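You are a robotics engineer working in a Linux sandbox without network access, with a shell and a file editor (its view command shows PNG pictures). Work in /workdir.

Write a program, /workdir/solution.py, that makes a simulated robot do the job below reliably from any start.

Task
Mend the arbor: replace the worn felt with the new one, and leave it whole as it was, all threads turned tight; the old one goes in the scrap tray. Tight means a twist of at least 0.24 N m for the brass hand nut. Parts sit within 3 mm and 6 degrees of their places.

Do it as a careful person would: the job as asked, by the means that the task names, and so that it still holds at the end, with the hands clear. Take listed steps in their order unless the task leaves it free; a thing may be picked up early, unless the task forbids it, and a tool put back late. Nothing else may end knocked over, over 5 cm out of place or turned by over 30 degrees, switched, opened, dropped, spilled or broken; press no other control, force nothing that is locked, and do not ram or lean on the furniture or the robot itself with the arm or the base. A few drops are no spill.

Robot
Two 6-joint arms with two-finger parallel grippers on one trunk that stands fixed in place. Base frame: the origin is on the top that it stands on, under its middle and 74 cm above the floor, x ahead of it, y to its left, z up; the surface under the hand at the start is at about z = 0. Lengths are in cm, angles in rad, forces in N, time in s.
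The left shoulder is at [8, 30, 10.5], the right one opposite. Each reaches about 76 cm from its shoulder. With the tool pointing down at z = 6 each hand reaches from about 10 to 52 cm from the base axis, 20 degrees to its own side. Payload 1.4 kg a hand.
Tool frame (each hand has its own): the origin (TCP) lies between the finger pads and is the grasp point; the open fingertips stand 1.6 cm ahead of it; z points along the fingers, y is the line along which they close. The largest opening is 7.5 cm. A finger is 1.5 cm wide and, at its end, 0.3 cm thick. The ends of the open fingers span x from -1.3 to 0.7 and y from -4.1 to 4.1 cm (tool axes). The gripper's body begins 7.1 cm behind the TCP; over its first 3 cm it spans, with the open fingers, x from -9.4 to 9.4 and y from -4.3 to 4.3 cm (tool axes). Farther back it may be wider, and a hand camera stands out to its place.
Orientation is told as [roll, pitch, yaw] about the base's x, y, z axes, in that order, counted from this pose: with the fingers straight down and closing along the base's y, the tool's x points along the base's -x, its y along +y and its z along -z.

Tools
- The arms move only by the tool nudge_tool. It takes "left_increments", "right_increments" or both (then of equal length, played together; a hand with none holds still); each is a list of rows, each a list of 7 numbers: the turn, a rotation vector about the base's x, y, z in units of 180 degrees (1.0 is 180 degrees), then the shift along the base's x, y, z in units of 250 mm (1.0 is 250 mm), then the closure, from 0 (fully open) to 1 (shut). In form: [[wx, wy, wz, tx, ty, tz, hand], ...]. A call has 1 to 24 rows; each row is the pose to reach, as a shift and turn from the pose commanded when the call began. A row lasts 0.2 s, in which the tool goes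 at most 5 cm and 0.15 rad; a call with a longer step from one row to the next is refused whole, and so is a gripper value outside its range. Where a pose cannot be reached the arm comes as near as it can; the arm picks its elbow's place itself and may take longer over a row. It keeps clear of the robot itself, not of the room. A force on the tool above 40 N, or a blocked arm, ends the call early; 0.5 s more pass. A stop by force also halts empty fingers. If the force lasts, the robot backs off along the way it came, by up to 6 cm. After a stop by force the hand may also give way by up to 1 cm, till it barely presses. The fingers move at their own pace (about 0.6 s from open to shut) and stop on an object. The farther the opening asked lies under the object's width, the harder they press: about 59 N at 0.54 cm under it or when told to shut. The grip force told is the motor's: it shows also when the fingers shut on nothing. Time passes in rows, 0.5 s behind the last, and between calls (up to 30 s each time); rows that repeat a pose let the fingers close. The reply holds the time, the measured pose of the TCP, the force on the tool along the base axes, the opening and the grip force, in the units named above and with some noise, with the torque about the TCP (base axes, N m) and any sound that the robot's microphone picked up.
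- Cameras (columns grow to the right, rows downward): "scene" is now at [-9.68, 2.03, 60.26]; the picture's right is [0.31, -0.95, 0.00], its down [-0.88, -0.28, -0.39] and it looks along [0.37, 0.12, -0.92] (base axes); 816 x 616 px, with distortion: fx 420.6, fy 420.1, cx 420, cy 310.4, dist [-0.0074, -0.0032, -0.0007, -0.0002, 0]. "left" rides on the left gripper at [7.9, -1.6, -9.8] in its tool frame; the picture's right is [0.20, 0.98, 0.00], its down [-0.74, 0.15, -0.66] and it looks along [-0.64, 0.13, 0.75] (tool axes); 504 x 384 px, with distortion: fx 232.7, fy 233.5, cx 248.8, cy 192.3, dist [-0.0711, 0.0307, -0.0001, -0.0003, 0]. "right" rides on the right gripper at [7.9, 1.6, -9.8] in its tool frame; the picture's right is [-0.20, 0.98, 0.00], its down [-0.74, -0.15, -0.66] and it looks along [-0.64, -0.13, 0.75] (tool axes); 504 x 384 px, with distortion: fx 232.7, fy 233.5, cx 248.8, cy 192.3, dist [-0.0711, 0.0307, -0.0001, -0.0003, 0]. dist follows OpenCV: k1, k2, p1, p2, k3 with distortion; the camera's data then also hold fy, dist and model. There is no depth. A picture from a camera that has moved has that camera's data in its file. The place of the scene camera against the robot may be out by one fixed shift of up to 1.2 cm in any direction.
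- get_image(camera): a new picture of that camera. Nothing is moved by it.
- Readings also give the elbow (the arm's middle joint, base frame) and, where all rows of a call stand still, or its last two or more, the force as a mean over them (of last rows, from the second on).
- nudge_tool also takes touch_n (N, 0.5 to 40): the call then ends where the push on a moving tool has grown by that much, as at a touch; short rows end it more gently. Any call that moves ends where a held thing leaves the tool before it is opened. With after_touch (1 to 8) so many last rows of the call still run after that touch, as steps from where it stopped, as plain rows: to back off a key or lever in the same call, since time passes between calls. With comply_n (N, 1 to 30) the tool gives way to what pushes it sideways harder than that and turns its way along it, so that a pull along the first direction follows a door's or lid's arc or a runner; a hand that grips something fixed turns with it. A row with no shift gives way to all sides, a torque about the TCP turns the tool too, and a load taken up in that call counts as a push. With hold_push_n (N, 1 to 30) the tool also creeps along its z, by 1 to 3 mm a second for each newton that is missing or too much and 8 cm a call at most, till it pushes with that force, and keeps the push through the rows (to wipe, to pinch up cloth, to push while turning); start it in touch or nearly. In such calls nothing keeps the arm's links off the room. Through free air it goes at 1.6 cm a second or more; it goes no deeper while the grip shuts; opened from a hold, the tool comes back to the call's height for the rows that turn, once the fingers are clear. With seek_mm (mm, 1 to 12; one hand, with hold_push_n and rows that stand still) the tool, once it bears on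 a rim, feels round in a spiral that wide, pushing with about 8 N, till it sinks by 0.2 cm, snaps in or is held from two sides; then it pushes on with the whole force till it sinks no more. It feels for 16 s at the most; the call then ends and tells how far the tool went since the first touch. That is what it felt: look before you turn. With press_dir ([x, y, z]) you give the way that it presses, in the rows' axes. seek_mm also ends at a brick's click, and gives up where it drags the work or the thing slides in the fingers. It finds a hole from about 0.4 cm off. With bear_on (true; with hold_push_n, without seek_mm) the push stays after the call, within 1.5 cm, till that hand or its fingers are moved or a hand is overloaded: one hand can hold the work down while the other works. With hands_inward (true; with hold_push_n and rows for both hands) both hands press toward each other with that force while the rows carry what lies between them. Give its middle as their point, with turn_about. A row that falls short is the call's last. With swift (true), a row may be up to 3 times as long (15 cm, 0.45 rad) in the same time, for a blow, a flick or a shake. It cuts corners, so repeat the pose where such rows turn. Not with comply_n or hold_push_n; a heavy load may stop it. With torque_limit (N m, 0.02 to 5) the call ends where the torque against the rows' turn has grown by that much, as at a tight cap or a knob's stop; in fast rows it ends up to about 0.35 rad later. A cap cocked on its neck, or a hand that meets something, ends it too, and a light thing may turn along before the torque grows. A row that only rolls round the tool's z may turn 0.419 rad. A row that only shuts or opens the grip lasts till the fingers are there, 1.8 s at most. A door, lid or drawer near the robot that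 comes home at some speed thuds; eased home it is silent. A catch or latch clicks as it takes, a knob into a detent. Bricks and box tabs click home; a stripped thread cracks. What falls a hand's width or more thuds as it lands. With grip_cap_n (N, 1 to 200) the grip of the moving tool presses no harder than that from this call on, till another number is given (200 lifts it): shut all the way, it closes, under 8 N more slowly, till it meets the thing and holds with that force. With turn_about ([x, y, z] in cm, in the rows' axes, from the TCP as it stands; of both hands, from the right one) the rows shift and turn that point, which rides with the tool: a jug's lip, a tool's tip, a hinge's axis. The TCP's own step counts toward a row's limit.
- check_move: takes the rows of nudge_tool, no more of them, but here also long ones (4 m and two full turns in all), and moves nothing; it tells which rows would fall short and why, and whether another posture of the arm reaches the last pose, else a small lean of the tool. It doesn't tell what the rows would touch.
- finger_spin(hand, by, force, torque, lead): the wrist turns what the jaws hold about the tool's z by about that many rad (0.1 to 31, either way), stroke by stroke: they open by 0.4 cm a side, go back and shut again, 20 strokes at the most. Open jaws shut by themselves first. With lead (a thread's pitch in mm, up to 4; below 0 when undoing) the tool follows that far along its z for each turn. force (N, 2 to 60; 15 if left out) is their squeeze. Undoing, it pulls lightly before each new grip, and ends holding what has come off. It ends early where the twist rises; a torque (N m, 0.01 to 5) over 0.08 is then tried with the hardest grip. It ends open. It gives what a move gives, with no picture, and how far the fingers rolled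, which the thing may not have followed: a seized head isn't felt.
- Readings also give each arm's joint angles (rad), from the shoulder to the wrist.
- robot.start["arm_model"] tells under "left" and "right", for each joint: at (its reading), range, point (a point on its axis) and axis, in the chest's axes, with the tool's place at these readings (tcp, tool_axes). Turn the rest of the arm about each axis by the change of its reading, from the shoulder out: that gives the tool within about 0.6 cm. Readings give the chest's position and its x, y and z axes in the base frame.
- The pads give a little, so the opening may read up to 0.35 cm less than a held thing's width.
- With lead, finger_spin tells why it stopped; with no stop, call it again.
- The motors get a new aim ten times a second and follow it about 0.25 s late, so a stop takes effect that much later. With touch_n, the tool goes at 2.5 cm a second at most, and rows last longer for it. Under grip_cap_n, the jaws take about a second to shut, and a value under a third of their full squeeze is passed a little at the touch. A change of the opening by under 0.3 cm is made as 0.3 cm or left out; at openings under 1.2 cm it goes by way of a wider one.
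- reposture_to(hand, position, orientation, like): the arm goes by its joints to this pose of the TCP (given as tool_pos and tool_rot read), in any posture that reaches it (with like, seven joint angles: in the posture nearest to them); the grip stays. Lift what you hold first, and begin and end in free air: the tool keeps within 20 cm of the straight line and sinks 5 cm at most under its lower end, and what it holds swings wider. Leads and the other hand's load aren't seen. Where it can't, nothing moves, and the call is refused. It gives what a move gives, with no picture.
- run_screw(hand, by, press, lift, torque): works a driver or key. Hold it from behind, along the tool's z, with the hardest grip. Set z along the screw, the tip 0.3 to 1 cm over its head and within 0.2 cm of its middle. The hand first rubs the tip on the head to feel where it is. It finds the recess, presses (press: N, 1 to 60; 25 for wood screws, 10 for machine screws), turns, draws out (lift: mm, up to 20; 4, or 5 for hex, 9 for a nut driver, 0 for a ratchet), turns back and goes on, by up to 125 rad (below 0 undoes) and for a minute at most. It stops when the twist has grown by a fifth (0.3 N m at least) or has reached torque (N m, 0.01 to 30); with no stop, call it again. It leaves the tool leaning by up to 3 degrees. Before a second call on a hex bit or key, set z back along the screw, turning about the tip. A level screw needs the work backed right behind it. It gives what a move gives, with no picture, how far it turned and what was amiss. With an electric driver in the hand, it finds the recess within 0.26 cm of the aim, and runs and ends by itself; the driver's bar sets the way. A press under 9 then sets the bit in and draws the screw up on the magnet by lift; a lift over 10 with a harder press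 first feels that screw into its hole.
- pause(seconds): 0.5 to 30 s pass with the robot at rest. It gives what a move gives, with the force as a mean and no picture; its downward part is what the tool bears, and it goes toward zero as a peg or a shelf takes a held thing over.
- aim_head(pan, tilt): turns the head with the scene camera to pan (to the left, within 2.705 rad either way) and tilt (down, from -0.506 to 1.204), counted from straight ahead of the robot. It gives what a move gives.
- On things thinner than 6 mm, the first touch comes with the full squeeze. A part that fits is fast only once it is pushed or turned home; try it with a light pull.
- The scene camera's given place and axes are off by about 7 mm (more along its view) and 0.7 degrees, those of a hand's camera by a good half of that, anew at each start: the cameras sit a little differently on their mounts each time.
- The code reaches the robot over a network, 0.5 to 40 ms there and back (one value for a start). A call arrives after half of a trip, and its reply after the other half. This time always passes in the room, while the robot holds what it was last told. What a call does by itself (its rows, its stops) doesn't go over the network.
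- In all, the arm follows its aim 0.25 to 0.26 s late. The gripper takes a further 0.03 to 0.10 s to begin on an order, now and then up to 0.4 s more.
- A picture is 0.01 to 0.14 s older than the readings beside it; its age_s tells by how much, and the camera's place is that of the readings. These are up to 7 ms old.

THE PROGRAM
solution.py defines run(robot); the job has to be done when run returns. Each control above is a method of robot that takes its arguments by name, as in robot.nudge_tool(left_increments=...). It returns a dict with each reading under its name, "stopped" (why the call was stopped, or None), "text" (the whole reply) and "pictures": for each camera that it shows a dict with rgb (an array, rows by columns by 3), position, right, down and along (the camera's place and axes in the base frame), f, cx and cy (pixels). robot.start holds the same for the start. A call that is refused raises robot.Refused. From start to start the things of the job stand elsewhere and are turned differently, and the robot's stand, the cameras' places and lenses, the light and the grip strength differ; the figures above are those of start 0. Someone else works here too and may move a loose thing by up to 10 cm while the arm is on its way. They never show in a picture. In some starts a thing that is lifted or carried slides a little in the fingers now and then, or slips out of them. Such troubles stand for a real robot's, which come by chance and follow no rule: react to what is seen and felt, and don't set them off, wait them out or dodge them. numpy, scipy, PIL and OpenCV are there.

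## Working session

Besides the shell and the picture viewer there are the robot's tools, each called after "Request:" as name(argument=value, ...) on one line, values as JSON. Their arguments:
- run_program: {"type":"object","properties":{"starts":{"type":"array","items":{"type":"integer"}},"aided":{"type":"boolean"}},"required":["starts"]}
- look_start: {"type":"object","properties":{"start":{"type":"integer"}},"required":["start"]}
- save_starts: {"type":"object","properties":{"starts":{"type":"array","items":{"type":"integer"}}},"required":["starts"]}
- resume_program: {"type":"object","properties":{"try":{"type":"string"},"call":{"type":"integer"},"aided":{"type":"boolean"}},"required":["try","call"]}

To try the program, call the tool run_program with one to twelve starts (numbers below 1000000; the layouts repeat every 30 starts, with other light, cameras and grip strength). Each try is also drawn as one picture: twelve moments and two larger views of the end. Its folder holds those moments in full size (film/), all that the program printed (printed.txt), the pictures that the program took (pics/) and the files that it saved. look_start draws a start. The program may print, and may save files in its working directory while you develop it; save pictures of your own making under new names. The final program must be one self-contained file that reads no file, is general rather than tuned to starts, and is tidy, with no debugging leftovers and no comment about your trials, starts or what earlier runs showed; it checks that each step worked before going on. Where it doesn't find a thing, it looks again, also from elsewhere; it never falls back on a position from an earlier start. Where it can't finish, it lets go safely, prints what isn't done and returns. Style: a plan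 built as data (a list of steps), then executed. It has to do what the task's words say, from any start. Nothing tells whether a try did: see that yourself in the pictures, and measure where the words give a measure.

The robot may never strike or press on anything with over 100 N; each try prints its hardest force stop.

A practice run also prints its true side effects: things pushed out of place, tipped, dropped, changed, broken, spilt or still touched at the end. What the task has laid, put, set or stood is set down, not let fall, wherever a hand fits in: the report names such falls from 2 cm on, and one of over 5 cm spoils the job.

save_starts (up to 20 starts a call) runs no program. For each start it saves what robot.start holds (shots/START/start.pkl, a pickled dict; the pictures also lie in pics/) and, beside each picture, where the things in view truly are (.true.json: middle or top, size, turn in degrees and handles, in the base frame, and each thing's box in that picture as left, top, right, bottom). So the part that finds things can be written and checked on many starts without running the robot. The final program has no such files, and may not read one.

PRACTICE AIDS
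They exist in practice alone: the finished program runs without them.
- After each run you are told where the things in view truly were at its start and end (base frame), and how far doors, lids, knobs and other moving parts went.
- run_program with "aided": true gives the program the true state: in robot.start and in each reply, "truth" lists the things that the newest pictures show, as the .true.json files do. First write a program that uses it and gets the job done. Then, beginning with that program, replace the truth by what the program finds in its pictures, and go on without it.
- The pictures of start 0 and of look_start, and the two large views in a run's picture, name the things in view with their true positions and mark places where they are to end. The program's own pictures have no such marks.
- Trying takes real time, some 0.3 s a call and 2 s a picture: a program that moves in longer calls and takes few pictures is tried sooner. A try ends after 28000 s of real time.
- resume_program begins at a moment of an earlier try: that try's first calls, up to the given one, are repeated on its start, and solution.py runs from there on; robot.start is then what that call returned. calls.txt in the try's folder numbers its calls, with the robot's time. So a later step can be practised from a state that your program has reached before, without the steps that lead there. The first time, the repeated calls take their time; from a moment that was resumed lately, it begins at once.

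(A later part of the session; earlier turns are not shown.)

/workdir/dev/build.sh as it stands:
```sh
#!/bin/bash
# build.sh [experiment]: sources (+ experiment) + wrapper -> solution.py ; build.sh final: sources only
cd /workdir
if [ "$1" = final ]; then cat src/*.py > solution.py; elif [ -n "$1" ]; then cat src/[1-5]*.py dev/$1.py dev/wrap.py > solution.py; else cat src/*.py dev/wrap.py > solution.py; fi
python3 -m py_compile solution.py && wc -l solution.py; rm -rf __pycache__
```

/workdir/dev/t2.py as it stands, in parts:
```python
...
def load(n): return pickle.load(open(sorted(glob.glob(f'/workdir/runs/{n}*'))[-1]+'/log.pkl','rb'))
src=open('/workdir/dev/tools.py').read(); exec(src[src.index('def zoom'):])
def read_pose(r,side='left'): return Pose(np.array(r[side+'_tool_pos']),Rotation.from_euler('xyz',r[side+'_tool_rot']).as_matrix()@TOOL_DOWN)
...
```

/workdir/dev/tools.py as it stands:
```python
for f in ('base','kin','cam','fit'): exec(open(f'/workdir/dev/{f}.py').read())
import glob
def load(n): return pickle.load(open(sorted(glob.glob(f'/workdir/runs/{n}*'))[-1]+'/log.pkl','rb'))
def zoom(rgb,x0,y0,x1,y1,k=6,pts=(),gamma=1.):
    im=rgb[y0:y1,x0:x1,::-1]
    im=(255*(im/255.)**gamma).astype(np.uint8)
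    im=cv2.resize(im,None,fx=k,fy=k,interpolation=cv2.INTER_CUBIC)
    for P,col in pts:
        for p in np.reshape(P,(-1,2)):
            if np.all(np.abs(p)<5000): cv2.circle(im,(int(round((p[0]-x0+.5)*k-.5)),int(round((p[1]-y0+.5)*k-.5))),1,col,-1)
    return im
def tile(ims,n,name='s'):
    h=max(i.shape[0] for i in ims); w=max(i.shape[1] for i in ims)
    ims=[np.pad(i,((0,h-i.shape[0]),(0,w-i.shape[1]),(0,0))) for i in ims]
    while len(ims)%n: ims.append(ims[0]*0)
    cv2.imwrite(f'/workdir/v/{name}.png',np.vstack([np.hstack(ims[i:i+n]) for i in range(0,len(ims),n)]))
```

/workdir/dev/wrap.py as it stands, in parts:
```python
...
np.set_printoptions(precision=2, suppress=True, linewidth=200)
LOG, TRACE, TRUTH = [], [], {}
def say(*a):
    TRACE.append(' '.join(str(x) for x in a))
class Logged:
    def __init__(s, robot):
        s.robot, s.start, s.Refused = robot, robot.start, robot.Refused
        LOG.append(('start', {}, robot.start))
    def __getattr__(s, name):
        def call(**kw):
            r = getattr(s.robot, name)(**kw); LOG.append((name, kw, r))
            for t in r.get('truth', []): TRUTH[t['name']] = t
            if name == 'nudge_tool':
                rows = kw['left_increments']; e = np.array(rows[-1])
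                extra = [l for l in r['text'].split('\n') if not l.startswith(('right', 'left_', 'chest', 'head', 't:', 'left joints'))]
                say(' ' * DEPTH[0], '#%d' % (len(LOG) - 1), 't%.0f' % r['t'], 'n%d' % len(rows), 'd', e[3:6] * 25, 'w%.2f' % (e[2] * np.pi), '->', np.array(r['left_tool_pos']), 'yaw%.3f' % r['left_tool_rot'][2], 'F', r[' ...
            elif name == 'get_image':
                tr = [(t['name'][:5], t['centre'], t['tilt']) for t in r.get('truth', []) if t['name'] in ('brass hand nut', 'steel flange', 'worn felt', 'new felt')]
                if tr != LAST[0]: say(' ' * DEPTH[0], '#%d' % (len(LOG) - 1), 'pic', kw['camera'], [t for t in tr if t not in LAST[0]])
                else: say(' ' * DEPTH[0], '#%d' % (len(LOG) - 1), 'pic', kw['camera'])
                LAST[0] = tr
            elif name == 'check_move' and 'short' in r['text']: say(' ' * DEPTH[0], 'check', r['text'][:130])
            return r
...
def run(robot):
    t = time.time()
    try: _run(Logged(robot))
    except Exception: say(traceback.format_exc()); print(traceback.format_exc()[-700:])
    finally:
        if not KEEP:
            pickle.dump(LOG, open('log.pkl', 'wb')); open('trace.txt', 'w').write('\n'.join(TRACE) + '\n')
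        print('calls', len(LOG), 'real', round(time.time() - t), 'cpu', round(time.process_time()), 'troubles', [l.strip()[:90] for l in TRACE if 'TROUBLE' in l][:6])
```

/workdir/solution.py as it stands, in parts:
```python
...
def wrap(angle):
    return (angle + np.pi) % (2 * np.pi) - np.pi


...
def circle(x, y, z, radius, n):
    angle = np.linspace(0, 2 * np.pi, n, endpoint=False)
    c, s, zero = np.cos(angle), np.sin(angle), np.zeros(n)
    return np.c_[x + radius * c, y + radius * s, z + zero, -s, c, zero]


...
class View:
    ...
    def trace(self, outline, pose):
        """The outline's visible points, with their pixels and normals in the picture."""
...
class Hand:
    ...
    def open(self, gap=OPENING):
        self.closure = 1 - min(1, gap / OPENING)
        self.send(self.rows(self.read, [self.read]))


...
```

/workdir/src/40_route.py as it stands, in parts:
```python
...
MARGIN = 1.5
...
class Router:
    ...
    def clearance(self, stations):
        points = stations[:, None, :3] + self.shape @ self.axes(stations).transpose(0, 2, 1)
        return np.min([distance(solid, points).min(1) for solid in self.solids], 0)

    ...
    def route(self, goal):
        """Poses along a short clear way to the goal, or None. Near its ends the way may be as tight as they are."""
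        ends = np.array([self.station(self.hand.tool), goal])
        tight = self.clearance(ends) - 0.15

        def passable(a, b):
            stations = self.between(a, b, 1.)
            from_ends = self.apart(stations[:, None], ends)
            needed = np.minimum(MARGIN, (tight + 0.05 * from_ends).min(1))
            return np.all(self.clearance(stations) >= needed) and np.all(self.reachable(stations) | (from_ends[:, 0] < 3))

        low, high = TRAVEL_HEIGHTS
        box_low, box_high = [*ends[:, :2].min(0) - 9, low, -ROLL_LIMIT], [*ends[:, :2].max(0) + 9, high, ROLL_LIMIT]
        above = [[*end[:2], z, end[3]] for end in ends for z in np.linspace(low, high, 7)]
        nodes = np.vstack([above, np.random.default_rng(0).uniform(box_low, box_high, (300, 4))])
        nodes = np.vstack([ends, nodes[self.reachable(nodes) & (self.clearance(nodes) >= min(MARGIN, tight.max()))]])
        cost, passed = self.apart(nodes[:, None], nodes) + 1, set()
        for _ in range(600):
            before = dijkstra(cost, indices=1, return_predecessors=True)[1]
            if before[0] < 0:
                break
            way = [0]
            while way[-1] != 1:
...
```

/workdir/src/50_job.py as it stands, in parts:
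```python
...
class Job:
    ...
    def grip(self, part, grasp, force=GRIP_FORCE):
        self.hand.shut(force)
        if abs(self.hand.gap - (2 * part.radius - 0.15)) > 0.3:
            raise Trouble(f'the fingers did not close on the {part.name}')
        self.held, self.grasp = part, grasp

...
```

Request:
run_program(starts=[2], aided=true)

```text
start 2: the program ran to its end; ended at 258 s after 170 calls; force stops 0; side effects: pa worn is still touched; picture: runs/010_start2/film.png
truly, at the start (base frame, cm): new felt middle [25.6, 18.8, 1.3], turned -44.0 degrees; steel flange middle [19.0, 7.0, 11.5], turned -90.0 degrees; brass hand nut middle [19.0, 7.0, 12.9], turned -90.0 degrees; worn felt middle [19.0, 7.0, 9.7], turned -90.0 degrees; tray top [15.0, -10.0, 0.4], turned -90.0 degrees; gauge holder middle [23.0, 50.0, 2.4], turned -90.0 degrees; black clamp knob middle [9.0, 45.0, 1.1], turned 90.0 degrees; leaflet middle [45.6, 4.5, 13.3], turned -90.0 degrees; blue gauge arm middle [10.4, 53.0, 1.2], turned -86.0 degrees; scrap tray middle [15.0, -10.0, 1.5], turned -90.0 degrees; leaflet middle [41.9, 68.0, 13.3], turned -90.0 degrees; granite gauge stand middle [18.0, 68.0, 9.1], turned -90.0 degrees
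truly, at the end (base frame, cm): new felt middle [25.6, 18.8, 1.3], turned -44.0 degrees; steel flange middle [16.8, 20.3, 0.6], turned -28.0 degrees; brass hand nut middle [26.9, -0.5, 1.0], turned 34.0 degrees; worn felt middle [19.0, 7.0, 15.6], turned -90.0 degrees; tray top [15.0, -10.0, 0.4], turned -90.0 degrees; scrap tray middle [15.0, -10.0, 1.5], turned -90.0 degrees; leaflet middle [45.6, 4.5, 13.3], turned -90.0 degrees; black clamp knob middle [9.0, 45.0, 1.1], turned 90.0 degrees
                                     ~~~~~~~~~^^^^^^^^^^^
  File "solution.py", line 1049, in g
    try: r = f(self, *a, **k)
             ~^^^^^^^^^^^^^^^
  File "solution.py", line 936, in scrap
    self.set_down([self.tray.p], TRAY_FLOOR)
    ~~~~~~~~~~~~~^^^^^^^^^^^^^^^^^^^^^^^^^^^
  File "solution.py", line 1049, in g
    try: r = f(self, *a, **k)
             ~^^^^^^^^^^^^^^^
  File "solution.py", line 918, in set_down
    self.travel(above)
    ~~~~~~~~~~~^^^^^^^
  File "solution.py", line 1049, in g
    try: r = f(self, *a, **k)
             ~^^^^^^^^^^^^^^^
  File "solution.py", line 830, in travel
    raise Trouble('there is no clear way')
<run_path>.Trouble: there is no clear way

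calls 171 real 234 cpu 12 troubles ['TROUBLE in travel there is no clear way []']
```

```bash
cd /workdir; wc -l src/*; cut -c1-210 runs/010_start2/trace.txt | awk 'NR<62 || NR>262' | head -190
```

```text
  207 src/10_geometry.py
  192 src/20_vision.py
   51 src/25_find.py
  164 src/30_arm.py
   98 src/40_route.py
  281 src/50_job.py
  993 total
survey
  #1 pic scene [('new f', [25.6, 18.8, 1.3], 0), ('steel', [19.0, 7.0, 11.5], 0), ('brass', [19.0, 7.0, 12.9], 0), ('worn ', [19.0, 7.0, 9.7], 0)]
  find [18.09  6.14  0.11] tilt[ 0.2 -0. ] [(0.93, 370), (0.26, 390), (0.29, 367), (0.68, 355)]
  find [ 14.32 -10.87  -0.02] tilt[0.4 0.2] [(0.6, 96), (0.82, 96), (0.43, 96), (0.24, 96)]
  find [36.03  3.51  0.53] tilt[ 0.1 -0.5] [(0.68, 120), (0.36, 89), (0.49, 120), (0.23, 105)]
  find [24.75 18.    2.47] tilt[-0.1 -0. ] [(0.99, 101)]
 map_mat .
calibrate
  #2 t3 n1 d [0. 0. 0.] w0.00 -> [30.59 29.69 12.75] yaw0.000 F [-0.7, -0.2, -0.3] Mz -0.04 gap 7.49
 travel (16.28,9.71,16.80,0)
   #3 t6 n10 d [-14.31 -19.98   4.05] w-1.10 -> [16.33  9.61 16.85] yaw-1.101 F [3.1, -3.3, 2.5] Mz -0.07 gap 7.49
  #4 pic left
  #5 pic left
 travel (18.09,6.14,16.80,1.40)
   #6 t10 n15 d [ 2.67 -2.92  0.19] w1.36 -> [18.93  6.73 17.01] yaw0.255 F [0.8, -1.5, 1.0] Mz -0.01 gap 7.49
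   #7 pic left
  arbor [ 0.06  0.01 -0.03] tilt[ 0.  -0.1] [(0.91, 331)] tool [17.99  6.13 16.83]
 travel (18.09,6.14,16.80,-1.40)
   #8 t15 n21 d [-0.02 -0.34  0.07] w-2.79 -> [18.97  6.46 17.  ] yaw-2.532 F [0.8, -0.3, -0.8] Mz 0.02 gap 7.49
   #9 pic left
  arbor [-0.   -0.04  0.07] tilt[-0.   0.2] [(0.91, 333)] tool [17.98  6.38 16.68]
unscrew brass hand nut
 regrip_nut -1.45 50
     #10 pic left
    arbor [ 0.01 -0.03  0.05] tilt[-0.   0.2] [(0.91, 333)] tool [17.99  6.37 16.66]
    #11 t16 n3 d [ 0.22 -0.16 -2.53] w-0.06 -> [19.09  6.25 14.53] yaw-2.595 F [1.5, -3.1, 1.8] Mz -0.01 gap 7.49
     #12 pic left
    arbor [ 0.   -0.05  0.02] tilt[-0.1  0.2] [(0.89, 336)] tool [18.13  6.2  14.17]
  steer = [18.2   6.22 14.07] tilt[ 0.1 -0.2]
  grip brass hand nut [-0.15  0.    0.15] tilt[0. 0.] 50
    #13 t18 n1 d [0. 0. 0.] w0.00 -> [19.12  6.25 14.52] yaw-2.593 F [0.9, -3.1, 2.1] Mz -0.01 gap 3.51
 turn_nut 2.90
   #14 t23 n21 d [-0.11  0.18 -0.03] w2.90 -> [18.95  6.66 14.34] yaw0.284 F [0.4, 0.0, 0.3] Mz -0.05 gap 3.51
 regrip_nut -1.45 25
  let_go
    #15 t24 n1 d [0. 0. 0.] w0.00 -> [19.03  6.56 14.35] yaw0.293 F [0.8, -0.5, 0.0] Mz -0.03 gap 4.99
   #16 t29 n21 d [-0.01 -0.04  0.14] w-2.75 -> [19.09  6.43 14.59] yaw-2.445 F [1.6, -4.4, 3.3] Mz 0.07 gap 4.99
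   #17 t30 n1 d [-0.   -0.02  0.02] w-0.13 -> [19.06  6.44 14.57] yaw-2.573 F [-0.8, 1.9, -1.7] Mz 0.05 gap 4.99
     #18 pic left [('steel', [19.0, 7.0, 11.4], 0), ('brass', [19.0, 7.0, 13.0], 0)]
    arbor [-0.02  0.02  0.04] tilt[0.  0.1] [(0.9, 321)] tool [18.1   6.4  14.22]
    #19 t30 n1 d [ 0.1  -0.14 -0.04] w-0.02 -> [19.13  6.29 14.55] yaw-2.595 F [0.4, -3.4, 2.0] Mz 0.0 gap 4.99
     #20 pic left
    arbor [-0.01 -0.03  0.03] tilt[-0.   0.1] [(0.87, 328)] tool [18.17  6.25 14.16]
  steer = [18.19  6.23 14.16] tilt[ 0.  -0.1]
  grip brass hand nut [-0.15  0.    0.15] tilt[0. 0.] 25
    #21 t32 n1 d [0. 0. 0.] w0.00 -> [19.22  6.32 14.58] yaw-2.595 F [1.0, -1.8, 0.2] Mz 0.04 gap 3.51
 turn_nut 2.90
   #22 t37 n21 d [-0.1   0.18 -0.02] w2.90 -> [18.99  6.68 14.42] yaw0.287 F [-0.5, 0.6, -0.1] Mz -0.09 gap 3.47
 regrip_nut -1.45 25
  let_go
    #23 t38 n1 d [0. 0. 0.] w0.00 -> [19.03  6.59 14.56] yaw0.295 F [0.8, -1.7, -0.2] Mz -0.05 gap 4.95
   #24 t42 n21 d [-0.02 -0.06  0.03] w-2.75 -> [19.    6.32 14.6 ] yaw-2.449 F [0.4, -1.8, 0.9] Mz 0.02 gap 4.95
   #25 t43 n1 d [-0.   -0.02  0.02] w-0.13 -> [19.14  6.31 14.66] yaw-2.580 F [0.4, -0.6, 0.3] Mz 0.04 gap 4.95
     #26 pic left [('brass', [19.0, 7.0, 13.1], 0)]
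    arbor [-0.05 -0.02  0.01] tilt[-0.   0.1] [(0.9, 330)] tool [18.17  6.27 14.28]
  steer = [18.16  6.23 14.22] tilt[ 0.  -0.1]
  grip brass hand nut [-0.15  0.    0.15] tilt[0. 0.] 25
    #27 t45 n1 d [0. 0. 0.] w0.00 -> [19.12  6.27 14.64] yaw-2.581 F [2.2, -1.5, 2.0] Mz 0.0 gap 3.55
 turn_nut 2.90
   #28 t50 n21 d [-0.1   0.19 -0.01] w2.90 -> [18.87  6.65 14.49] yaw0.300 F [2.9, -1.9, 0.9] Mz -0.1 gap 3.55
 regrip_nut -1.45 25
  landing array . array
  landing = ([26.  -1.5  7.5  0.8],[26.   -1.5   2.14  0.8 ])
  travel [26.  -1.5  7.5  0.8]
    #137 t220 n12 d [ 7.84 -7.64 -9.43] w-0.54 -> [26.75 -1.03  7.76] yaw-0.239 F [-0.6, 1.5, -1.4] Mz 0.02 gap 3.47
   #138 pic left [('brass', [26.9, -0.5, 6.4], 0)]
   grasp [-0.12 -0.    0.26] tilt[1.3 0. ] [(0.95, 64)]
   #139 t221 n3 d [ 0.07  0.01 -4.39] w-0.00 -> [26.88 -1.11  3.49] yaw-0.241 F [-4.2, 3.8, -0.6] Mz 0.05 gap 3.47
   #140 t222 n5 d [-0.12  0.08 -1.22] w0.00 -> [26.8  -0.97  2.32] yaw-0.239 F [-5.3, 5.3, -1.7] Mz 0.09 gap 3.47
  let_go
    #141 t223 n1 d [0. 0. 0.] w0.00 -> [26.77 -1.04  2.3 ] yaw-0.241 F [0.4, -1.0, 0.6] Mz -0.05 gap 5.07
   #142 t225 n4 d [-0.03  0.04  5.46] w-0.00 -> [26.73 -0.88  7.5 ] yaw-0.241 F [-0.8, 1.8, -2.0] Mz -0.01 gap 5.07
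lay_aside steel flange
 take_off steel flange
   #143 t226 n1 d [0. 0. 0.] w0.00 -> [26.7  -0.87  7.53] yaw-0.243 F [0.7, 0.5, -0.3] Mz -0.05 gap 7.45
  travel (18.09,6.14,16.80,0)
    #144 t228 n11 d [-7.69  7.52  9.54] w-0.90 -> [19.05  6.39 17.34] yaw-1.134 F [0.9, -0.7, -1.2] Mz 0.04 gap 7.45
     #145 pic left [('brass', [26.9, -0.5, 1.0], 0)]
    arbor [-0.1  -0.01  0.  ] tilt[ 0.2 -0.2] [(0.84, 302)] tool [17.97  5.93 17.06]
    #146 t230 n5 d [ 0.01  0.27 -4.31] w-0.01 -> [18.91  6.81 13.01] yaw-1.145 F [0.7, -2.4, 1.0] Mz 0.03 gap 7.45
     #147 pic left
    arbor [-0.04 -0.06 -0.05] tilt[ 0.  -0.1] [(0.86, 295)] tool [17.81  6.38 12.75]
    #148 t231 n1 d [ 0.18 -0.2  -0.05] w0.00 -> [19.1   6.62 13.  ] yaw-1.150 F [-0.1, -2.9, 1.2] Mz 0.07 gap 7.45
     #149 pic left
    arbor [-0.01 -0.05 -0.02] tilt[ 0.1 -0.1] [(0.81, 295)] tool [17.99  6.19 12.75]
  steer = [18.02  6.2  12.73] tilt[-0.1  0.1]
  grip steel flange [-0.15  0.    0.75] tilt[0. 0.]
    #150 t234 n1 d [0. 0. 0.] w0.00 -> [19.12  6.61 12.99] yaw-1.152 F [-0.8, 2.7, 0.9] Mz 0.0 gap 4.13
  lift_off
    #151 t235 n6 d [-0.02  0.05  4.09] w-0.00 -> [19.14  6.58 16.95] yaw-1.152 F [-2.3, 3.8, -4.4] Mz -0.02 gap 4.13
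    #152 pic left [('steel', [19.1, 6.9, 15.4], 0)]
    grasp [-0.18  0.    0.86] tilt[0.1 0. ] [(0.87, 70)]
 set_down array 0.00 array
  landing array . array
  landing = ([15.5 19.5  7.5  0.8],[15.5  19.5   1.96  0.8 ])
  travel [15.5 19.5  7.5  0.8]
    #154 t241 n14 d [-2.11 13.68 -9.29] w1.07 -> [17.13 20.31  7.76] yaw-0.079 F [1.1, -1.1, 0.4] Mz 0.0 gap 4.13
   #155 pic left [('steel', [17.1, 20.4, 6.5], 1)]
   grasp [-0.23  0.01  0.93] tilt[0.6 0. ] [(0.87, 70)]
   #156 t242 n4 d [-0.36 -0.05 -4.55] w-0.00 -> [16.66 20.35  3.27] yaw-0.075 F [-1.3, 1.4, -1.9] Mz -0.02 gap 4.13
   #157 t244 n4 d [ 0.06 -0.12 -1.18] w-0.00 -> [16.82 20.2   2.16] yaw-0.075 F [-0.2, -0.4, -0.1] Mz -0.01 gap 4.13
  let_go
    #158 t245 n1 d [0. 0. 0.] w0.00 -> [16.8  20.15  2.13] yaw-0.073 F [-2.7, 0.8, -0.1] Mz 0.02 gap 5.62
   #159 t246 n4 d [-0.06  0.04  5.59] w0.00 -> [16.73 20.31  7.54] yaw-0.082 F [-0.4, -1.1, -1.8] Mz 0.01 gap 5.62
scrap worn felt
 take_off worn felt
   #160 t247 n1 d [0. 0. 0.] w0.00 -> [16.71 20.23  7.67] yaw-0.082 F [0.2, 0.6, -0.4] Mz 0.03 gap 7.49
  travel (18.09,6.14,16.80,0)
    #161 t251 n16 d [  2.27 -13.62   9.4 ] w-1.06 -> [19.02  6.64 17.05] yaw-1.143 F [-1.9, 1.5, -1.5] Mz -0.01 gap 7.49
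     #162 pic left [('steel', [16.8, 20.3, 0.6], 0)]
    arbor [-0.03  0.01 -0.  ] tilt[ 0.2 -0.1] [(0.89, 223)] tool [17.97  6.14 16.8 ]
    #163 t253 n7 d [ 0.09  0.05 -6.1 ] w0.00 -> [19.02  6.55 11.12] yaw-1.141 F [0.8, 0.0, 0.3] Mz 0.01 gap 7.49
     #164 pic left
    arbor [-0.04 -0.06 -0.03] tilt[ 0.1 -0.1] [(0.83, 225)] tool [17.91  6.16 10.85]
    #165 t254 n1 d [ 0.08  0.04 -0.17] w0.00 -> [19.11  6.66 10.97] yaw-1.143 F [0.4, 0.0, 0.4] Mz 0.01 gap 7.49
     #166 pic left
    arbor [-0.05 -0.01 -0.02] tilt[ 0.2 -0.2] [(0.87, 227)] tool [18.03  6.3  10.72]
  steer = [18.    6.23 10.68] tilt[-0.2  0.2]
  grip worn felt [-0.15  0.   -0.2 ] tilt[0. 0.]
    #167 t256 n1 d [0. 0. 0.] w0.00 -> [19.09  6.64 10.93] yaw-1.138 F [-3.8, 3.0, 1.0] Mz 0.05 gap 5.58
  lift_off
    #168 t258 n8 d [-0.04  0.08  6.14] w-0.00 -> [19.11  6.74 16.94] yaw-1.138 F [-0.6, -1.4, -1.5] Mz 0.04 gap 5.69
    #169 pic left [('worn ', [19.0, 7.0, 15.6], 0)]
    grasp [-0.21 -0.   -0.14] tilt[0.7 0. ] [(0.86, 72)]
 set_down ([ 14.32 -10.87   0.  ]) 0.40
  landing array . array
  landing = ([ 14.32 -10.87   7.5    0.  ],[ 14.32 -10.87   2.76   0.  ])
  travel [ 14.32 -10.87   7.5    0.  ]
    TROUBLE in travel there is no clear way []
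Traceback (most recent call last):
  File "solution.py", line 1073, in run
    try: _run(Logged(robot))
         ~~~~^^^^^^^^^^^^^^^
  File "solution.py", line 999, in run
    job.unscrew(NUT); job.lay_aside(NUT); job.lay_aside(FLANGE); job.scrap(WORN_FELT)
                                                                 ~~~~~~~~~^^^^^^^^^^^
  File "solution.py", line 1049, in g
    try: r = f(self, *a, **k)
             ~^^^^^^^^^^^^^^^
  File "solution.py", line 936, in scrap
    self.set_down([self.tray.p], TRAY_FLOOR)
    ~~~~~~~~~~~~~^^^^^^^^^^^^^^^^^^^^^^^^^^^
  File "solution.py", line 1049, in g
    try: r = f(self, *a, **k)
             ~^^^^^^^^^^^^^^^
  File "solution.py", line 918, in set_down
    self.travel(above)
    ~~~~~~~~~~~^^^^^^^
  File "solution.py", line 1049, in g
    try: r = f(self, *a, **k)
             ~^^^^^^^^^^^^^^^
  File "solution.py", line 830, in travel
    raise Trouble('there is no clear way')
<run_path>.Trouble: there is no clear way
```

```bash
cd /workdir; python3 - <<'E'
s=open('src/40_route.py').read()
s=s.replace("needed = np.minimum(MARGIN, (tight + 0.05 * from_ends).min(1))","needed = np.minimum(MARGIN, (tight + 0.2 * np.maximum(0, from_ends - 6)).min(1))")
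s=s.replace('''        nodes = np.vstack([above, np.random''','''        beside = [np.r_[point[:3], end[3]] for end in ends for point in circle(*end[:3], 6., 12)]
        nodes = np.vstack([above, beside, np.random''')
s=s.replace("tight = self.clearance(ends) - 0.15","tight = self.clearance(ends) - 0.2")
open('src/40_route.py','w').write(s)
s=open('dev/wrap.py').read()
s=s.replace('''        s.robot, s.start, s.Refused = robot, robot.start, robot.Refused
        LOG.append(('start', {}, robot.start))''','''        s.robot, s.start, s.Refused = robot, robot.start, robot.Refused
        s.old = pickle.load(open(RESUME[0], 'rb'))[:RESUME[1] + 1] if RESUME else []
        if s.old: s.start = s.old[0][2]
        LOG.append(('start', {}, s.start))''')
s=s.replace('''            r = getattr(s.robot, name)(**kw); LOG''','''            if len(LOG) < len(s.old):
                assert s.old[len(LOG)][0] == name, (len(LOG), name, s.old[len(LOG)][0]); r = s.old[len(LOG)][2]
            else: r = getattr(s.robot, name)(**kw)
            LOG''')
s=s.replace("LOG, TRACE, TRUTH = [], [], {}","LOG, TRACE, TRUTH = [], [], {}\nRESUME = None")
s=s.replace("print(traceback.format_exc()[-700:])","print(traceback.format_exc()[-200:])")
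open('dev/wrap.py','w').write(s)
E
cat > dev/resume.sh <<'E'
#!/bin/bash
# resume.sh RUN CALL : make the built solution replay that run's log up to the call
cd /workdir; d=$(ls -d runs/$1* | tail -1)
sed -i "s#^RESUME = None#RESUME = ('/workdir/$d/log.pkl', $2)#" solution.py; grep -n "^$2 " $d/calls.txt; tail -1 $d/calls.txt
E
cat > dev/replay.py <<'E'
# usage: exec, then replay('010_start2'[, experiment]) ; fills SHOWN/TRACE
import glob,sys
def replay(run_name, exp=None, upto=100000):
    G=globals()
    files=sorted(glob.glob('/workdir/src/[1-5]*.py'))+[f'/workdir/dev/{exp}.py'] if exp else sorted(glob.glob('/workdir/src/*.py'))
    for f in files+['/workdir/dev/wrap.py']: exec(compile(open(f).read(),f,'exec'),G)
    G['KEEP']=True; G['RESUME']=(sorted(glob.glob(f'/workdir/runs/{run_name}*'))[0]+'/log.pkl',upto)
    class End(BaseException): pass
    class R:
        start=None; Refused=type('Refused',(Exception,),{})
        def __getattr__(s,n): raise End()
    try: G['run'](R())
    except End: pass
_s=open('/workdir/dev/tools.py').read(); exec(_s[_s.index('def zoom'):])
def overlay(entry,k=3,box=None,gamma=.7):
    n,v,o,f=entry; _,px,_=v.trace(o,f.pose)
    if box is None:
        if len(px)==0: px=np.array([[250,190.]])
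        lo=np.maximum(px.min(0)-25,0).astype(int); hi=(px.max(0)+25).astype(int); box=(*lo,*hi)
    im=zoom(v.rgb,*box,k,[(px,(0,0,255))],gamma)
    cv2.putText(im,'%d %.2f'%(n,f.support),(2,12),0,.45,(0,255,255)); return im
E
chmod +x dev/resume.sh; python3 - <<'E'
exec(open('/workdir/dev/replay.py').read())
replay('010_start2','x1',169); print('\n'.join(TRACE[-5:]))
E
dev/build.sh x1; dev/resume.sh 010 169
```

```text
calls 170 real 10 cpu 10 troubles []
    #168 t258 n8 d [-0.04  0.08  6.14] w-0.00 -> [19.11  6.74 16.94] yaw-1.138 F [-0.6, -1.4, -1.5] Mz 0.04 gap 5.69
    #169 pic left [('worn ', [19.0, 7.0, 15.6], 0)]
    grasp [-0.21 -0.   -0.14] tilt[0.7 0. ] [(0.86, 72)]
 set_down ([ 14.32 -10.87   0.  ]) 0.40
  landing array . array
1085 solution.py
169:169 257.8 s get_image
170 257.9 s check_move
```

Request:
resume_program(try="010_start2", call=169, aided=true)

```text
start 2: the program ran to its end; ended at 287 s after 20 calls; force stops 0; side effects: pa felt is still touched; picture: runs/011_start2/film.png
truly, at the start (base frame, cm): new felt middle [25.6, 18.8, 1.3], turned -44.0 degrees; steel flange middle [19.0, 7.0, 11.5], turned -90.0 degrees; brass hand nut middle [19.0, 7.0, 12.9], turned -90.0 degrees; worn felt middle [19.0, 7.0, 9.7], turned -90.0 degrees; tray top [15.0, -10.0, 0.4], turned -90.0 degrees; gauge holder middle [23.0, 50.0, 2.4], turned -90.0 degrees; black clamp knob middle [9.0, 45.0, 1.1], turned 90.0 degrees; leaflet middle [45.6, 4.5, 13.3], turned -90.0 degrees; blue gauge arm middle [10.4, 53.0, 1.2], turned -86.0 degrees; scrap tray middle [15.0, -10.0, 1.5], turned -90.0 degrees; leaflet middle [41.9, 68.0, 13.3], turned -90.0 degrees; granite gauge stand middle [18.0, 68.0, 9.1], turned -90.0 degrees
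truly, at the end (base frame, cm): new felt middle [25.5, 18.7, 1.3], turned -44.0 degrees; steel flange middle [16.8, 20.3, 0.6], turned -28.0 degrees; brass hand nut middle [26.9, -0.5, 1.0], turned 34.0 degrees; worn felt middle [15.2, -9.6, 1.7], turned -105.0 degrees; tray top [15.0, -10.0, 0.4], turned -90.0 degrees; leaflet middle [45.6, 4.5, 13.3], turned -90.0 degrees; scrap tray middle [15.0, -10.0, 1.5], turned -90.0 degrees; black clamp knob middle [9.0, 45.0, 1.1], turned 90.0 degrees; gauge holder middle [23.0, 50.0, 2.4], turned -90.0 degrees; blue gauge arm middle [10.4, 53.0, 1.2], turned -86.0 degrees

             ~^^^^^^^^^^^^^^^
  File "solution.py", line 870, in grip
    raise Trouble(f'the fingers did not close on the {part.name}')
<run_path>.Trouble: the fingers did not close on the new felt

calls 190 real 39 cpu 11 troubles ['TROUBLE in grip the fingers did not close on the new felt []']
```

```bash
cd /workdir; grep -n -A60 '#169 ' runs/011_start2/trace.txt | cut -c1-200 | grep -v '^[0-9]*- *\(File\|~\|try\)' | head -40; python3 - <<'E'
exec(open('/workdir/dev/replay.py').read())
replay('011_start2','x1')
ims=[overlay(e,2,(100,0,400,260)) for e in SHOWN if e[0]>=169]
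print(len(ims)); tile(ims[:9],3)
E
```

```text
324:    #169 pic left [('worn ', [19.0, 7.0, 15.6], 0)]
325-    grasp [-0.21 -0.   -0.14] tilt[0.7 0. ] [(0.86, 72)]
326- set_down ([ 14.32 -10.87   0.  ]) 0.40
327-  landing array . array
328-  landing = ([ 14.32 -10.87   7.5    0.  ],[ 14.32 -10.87   2.76   0.  ])
329-  travel [ 14.32 -10.87   7.5    0.  ]
330-    #171 t270 n10 d [ -4.26 -17.22  -9.13] w-0.27 -> [ 14.87 -10.43   7.87] yaw-1.406 F [0.0, 0.1, -1.2] Mz 0.02 gap 5.69
331-   #172 pic left [('worn ', [15.2, -9.8, 6.1], 0)]
332-   grasp [-0.22 -0.   -0.12] tilt[0.8 0. ] [(0.9, 72)]
333-   #173 t271 n3 d [-0.03  0.04 -3.79] w0.00 -> [ 14.81 -10.48   4.1 ] yaw-1.407 F [0.9, -0.4, 0.7] Mz -0.03 gap 5.69
334-   #174 t273 n4 d [-0.16  0.16 -1.15] w-0.00 -> [ 14.72 -10.42   3.46] yaw-1.407 F [1.5, -2.9, 2.7] Mz -0.02 gap 5.69
335-  let_go
336-    #175 t274 n1 d [0. 0. 0.] w0.00 -> [ 14.71 -10.39   3.33] yaw-1.407 F [0.3, -1.6, 1.6] Mz -0.01 gap 7.22
337-   #176 t275 n3 d [-0.01  0.06  4.49] w-0.00 -> [ 14.65 -10.25   7.23] yaw-1.409 F [-0.3, -0.7, -2.5] Mz -0.05 gap 7.22
338-slip_on new felt
339- pick_up new felt
340-   #177 t276 n1 d [0. 0. 0.] w0.00 -> [ 14.7  -10.25   7.33] yaw-1.407 F [0.3, 0.4, -0.7] Mz -0.01 gap 7.49
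341-  landing array . array
342-  landing = ([24.75 18.    7.5   0.19],[24.75 18.    2.27  0.19])
343-  travel [24.75 18.    7.5   0.19]
344-    #179 t280 n17 d [11.48 28.81  0.42] w0.99 -> [26.18 18.52  7.78] yaw-0.424 F [1.1, -0.5, 0.2] Mz 0.02 gap 7.49
345-    #180 pic left [('worn ', [15.2, -9.6, 1.7], 0)]
346-    find [24.18 18.13  2.25] tilt[ 0.  -0.2] [(1.0, 97)]
347-    #181 t282 n4 d [-0.57  0.23 -3.3 ] w0.00 -> [25.54 18.77  4.56] yaw-0.424 F [1.4, -0.3, 0.0] Mz -0.05 gap 7.49
348-    #182 pic left
349-    find [24.17 18.02  2.23] tilt[ 0.  -0.3] [(0.95, 98)]
350-    #183 t282 n1 d [ 0.03 -0.13 -0.11] w0.00 -> [25.53 18.8   4.42] yaw-0.424 F [-2.4, 2.1, 0.0] Mz 0.01 gap 7.49
351-    #184 pic left
352-    find [24.14 18.02  2.24] tilt[ 0.  -0.3] [(0.97, 98)]
353-    #185 t283 n1 d [ 0.03 -0.13  0.03] w0.00 -> [25.63 18.57  4.39] yaw-0.424 F [4.2, -2.3, 1.1] Mz -0.05 gap 7.49
354-    #186 pic left
355-    find [24.15 18.01  2.25] tilt[ 0.  -0.2] [(0.96, 97)]
356-    #187 t284 n1 d [-0.08  0.1   0.09] w0.00 -> [25.58 18.61  4.46] yaw-0.426 F [-0.3, 1.9, -1.9] Mz -0.04 gap 7.49
357-  steer = [24.02 18.07  4.25] tilt[0. 0.]
358-   #188 t286 n4 d [-0.07 -0.01 -2.18] w0.00 -> [25.47 18.58  2.45] yaw-0.424 F [0.6, 0.9, 0.4] Mz -0.03 gap 7.49
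359-  grip new felt [-0.15  0.   -0.2 ] tilt[0. 0.]
360-    #189 t288 n1 d [0. 0. 0.] w0.00 -> [25.4  18.62  2.35] yaw-0.421 F [2.9, -1.5, -0.1] Mz 0.05 gap 5.07
361-    TROUBLE in grip the fingers did not close on the new felt []
362-Traceback (most recent call last):
367-    job.slip_on(NEW_FELT); job.slip_on(FLANGE)

             ~^^^^^^^^^^^^^^^
  File "/workdir/src/50_job.py", line 157, in grip
    raise Trouble(f'the fingers did not close on the {part.name}')
Trouble: the fingers did not close on the new felt

calls 190 real 10 cpu 11 troubles ['TROUBLE in grip the fingers did not close on the new felt []']
6
```

View /workdir/v/s.png

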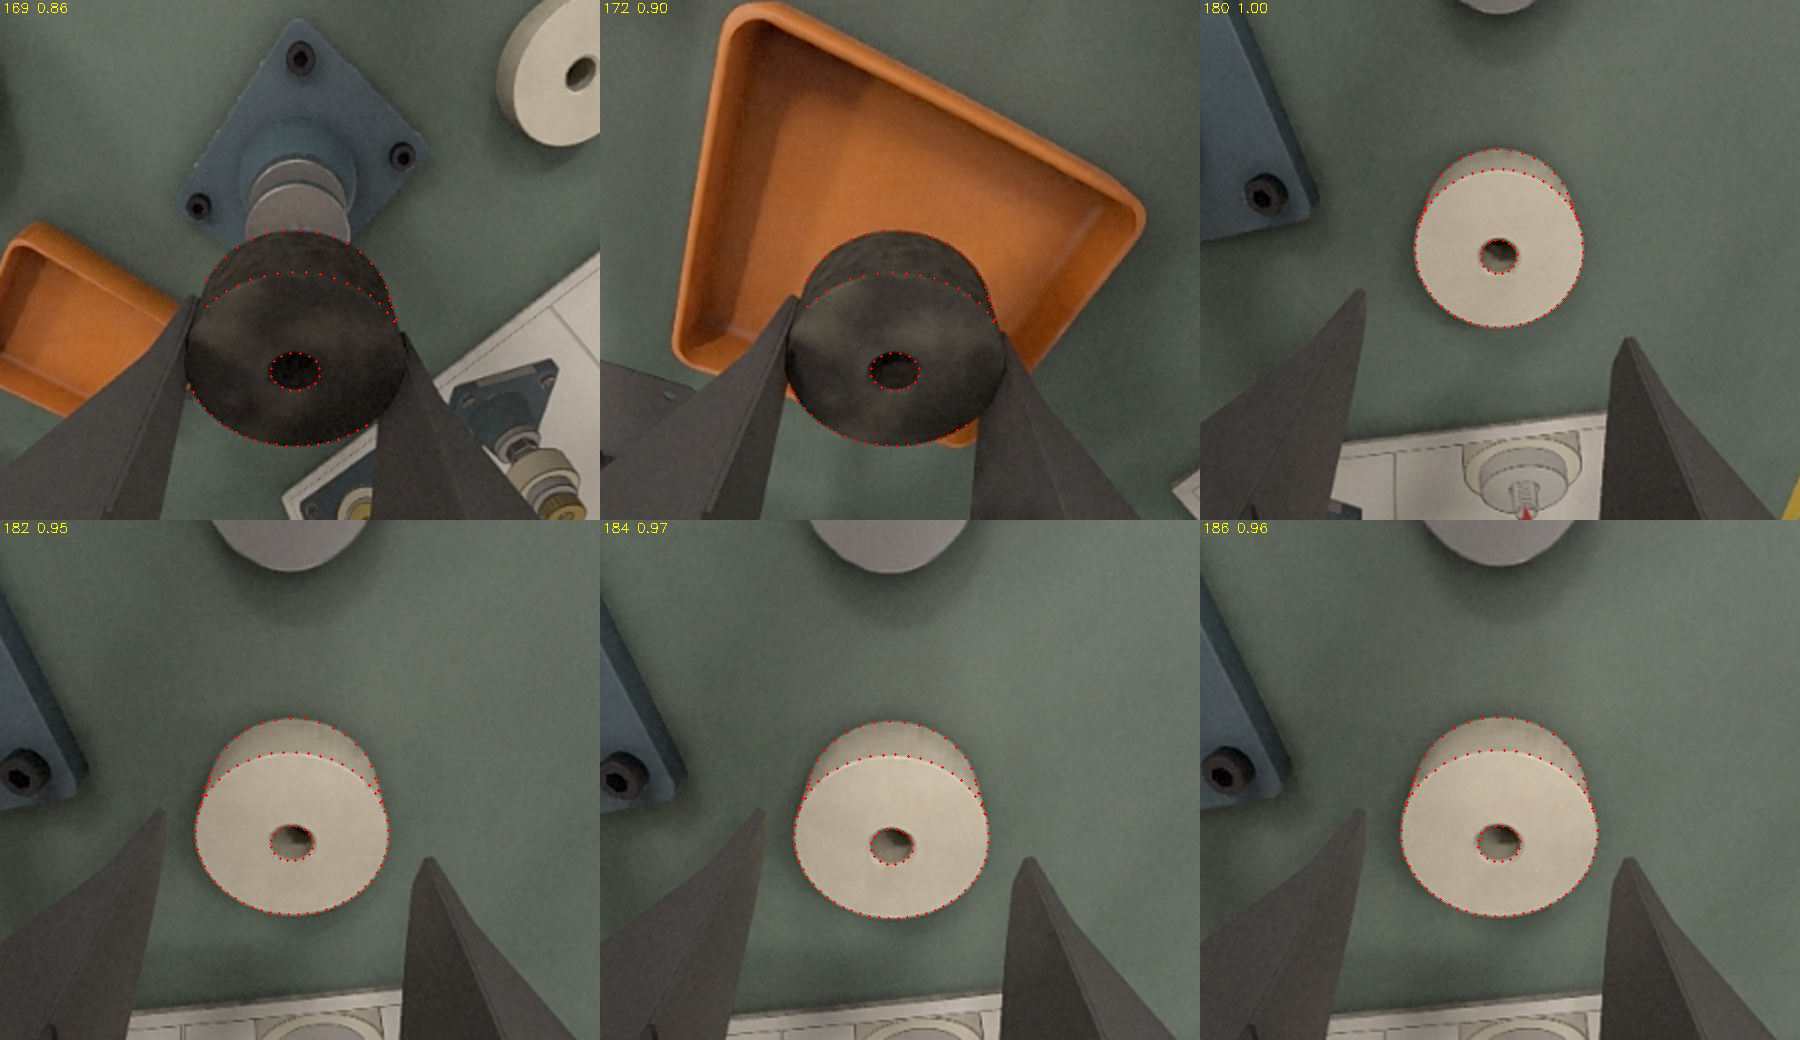

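```bash
cd /workdir; sed -i 's/if abs(self.hand.gap - (2 \* part.radius - 0.15)) > 0.3:/if not 0.8 < self.hand.gap \/ (2 * part.radius) < 1.04:/' src/50_job.py; dev/build.sh x1; dev/resume.sh 011 189; head -3 runs/011_start2/calls.txt
```

```text
1085 solution.py
189:189 287.5 s nudge_tool
189 287.5 s nudge_tool
1 0.1 s get_image
2 3.0 s nudge_tool
3 5.7 s nudge_tool
```

Request:
resume_program(try="011_start2", call=189, aided=true)

```text
start 2: the program ran to its end; ended at 367 s after 76 calls; force stops 0; side effects: pa nut is still touched; picture: runs/012_start2/film.png
truly, at the start (base frame, cm): new felt middle [25.6, 18.8, 1.3], turned -44.0 degrees; steel flange middle [19.0, 7.0, 11.5], turned -90.0 degrees; brass hand nut middle [19.0, 7.0, 12.9], turned -90.0 degrees; worn felt middle [19.0, 7.0, 9.7], turned -90.0 degrees; tray top [15.0, -10.0, 0.4], turned -90.0 degrees; gauge holder middle [23.0, 50.0, 2.4], turned -90.0 degrees; black clamp knob middle [9.0, 45.0, 1.1], turned 90.0 degrees; leaflet middle [45.6, 4.5, 13.3], turned -90.0 degrees; blue gauge arm middle [10.4, 53.0, 1.2], turned -86.0 degrees; scrap tray middle [15.0, -10.0, 1.5], turned -90.0 degrees; leaflet middle [41.9, 68.0, 13.3], turned -90.0 degrees; granite gauge stand middle [18.0, 68.0, 9.1], turned -90.0 degrees
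truly, at the end (base frame, cm): new felt middle [19.0, 7.0, 9.6], turned -89.0 degrees; steel flange middle [7.7, 11.6, 0.6], turned 104.0 degrees; brass hand nut middle [18.2, 4.9, 12.6], turned -73.0 degrees; worn felt middle [15.2, -9.6, 1.7], turned -105.0 degrees; tray top [15.0, -10.0, 0.4], turned -90.0 degrees; scrap tray middle [15.0, -10.0, 1.5], turned -90.0 degrees; leaflet middle [45.6, 4.5, 13.3], turned -90.0 degrees; black clamp knob middle [9.0, 45.0, 1.1], turned 90.0 degrees
calls 266 real 106 cpu 13 troubles []
```

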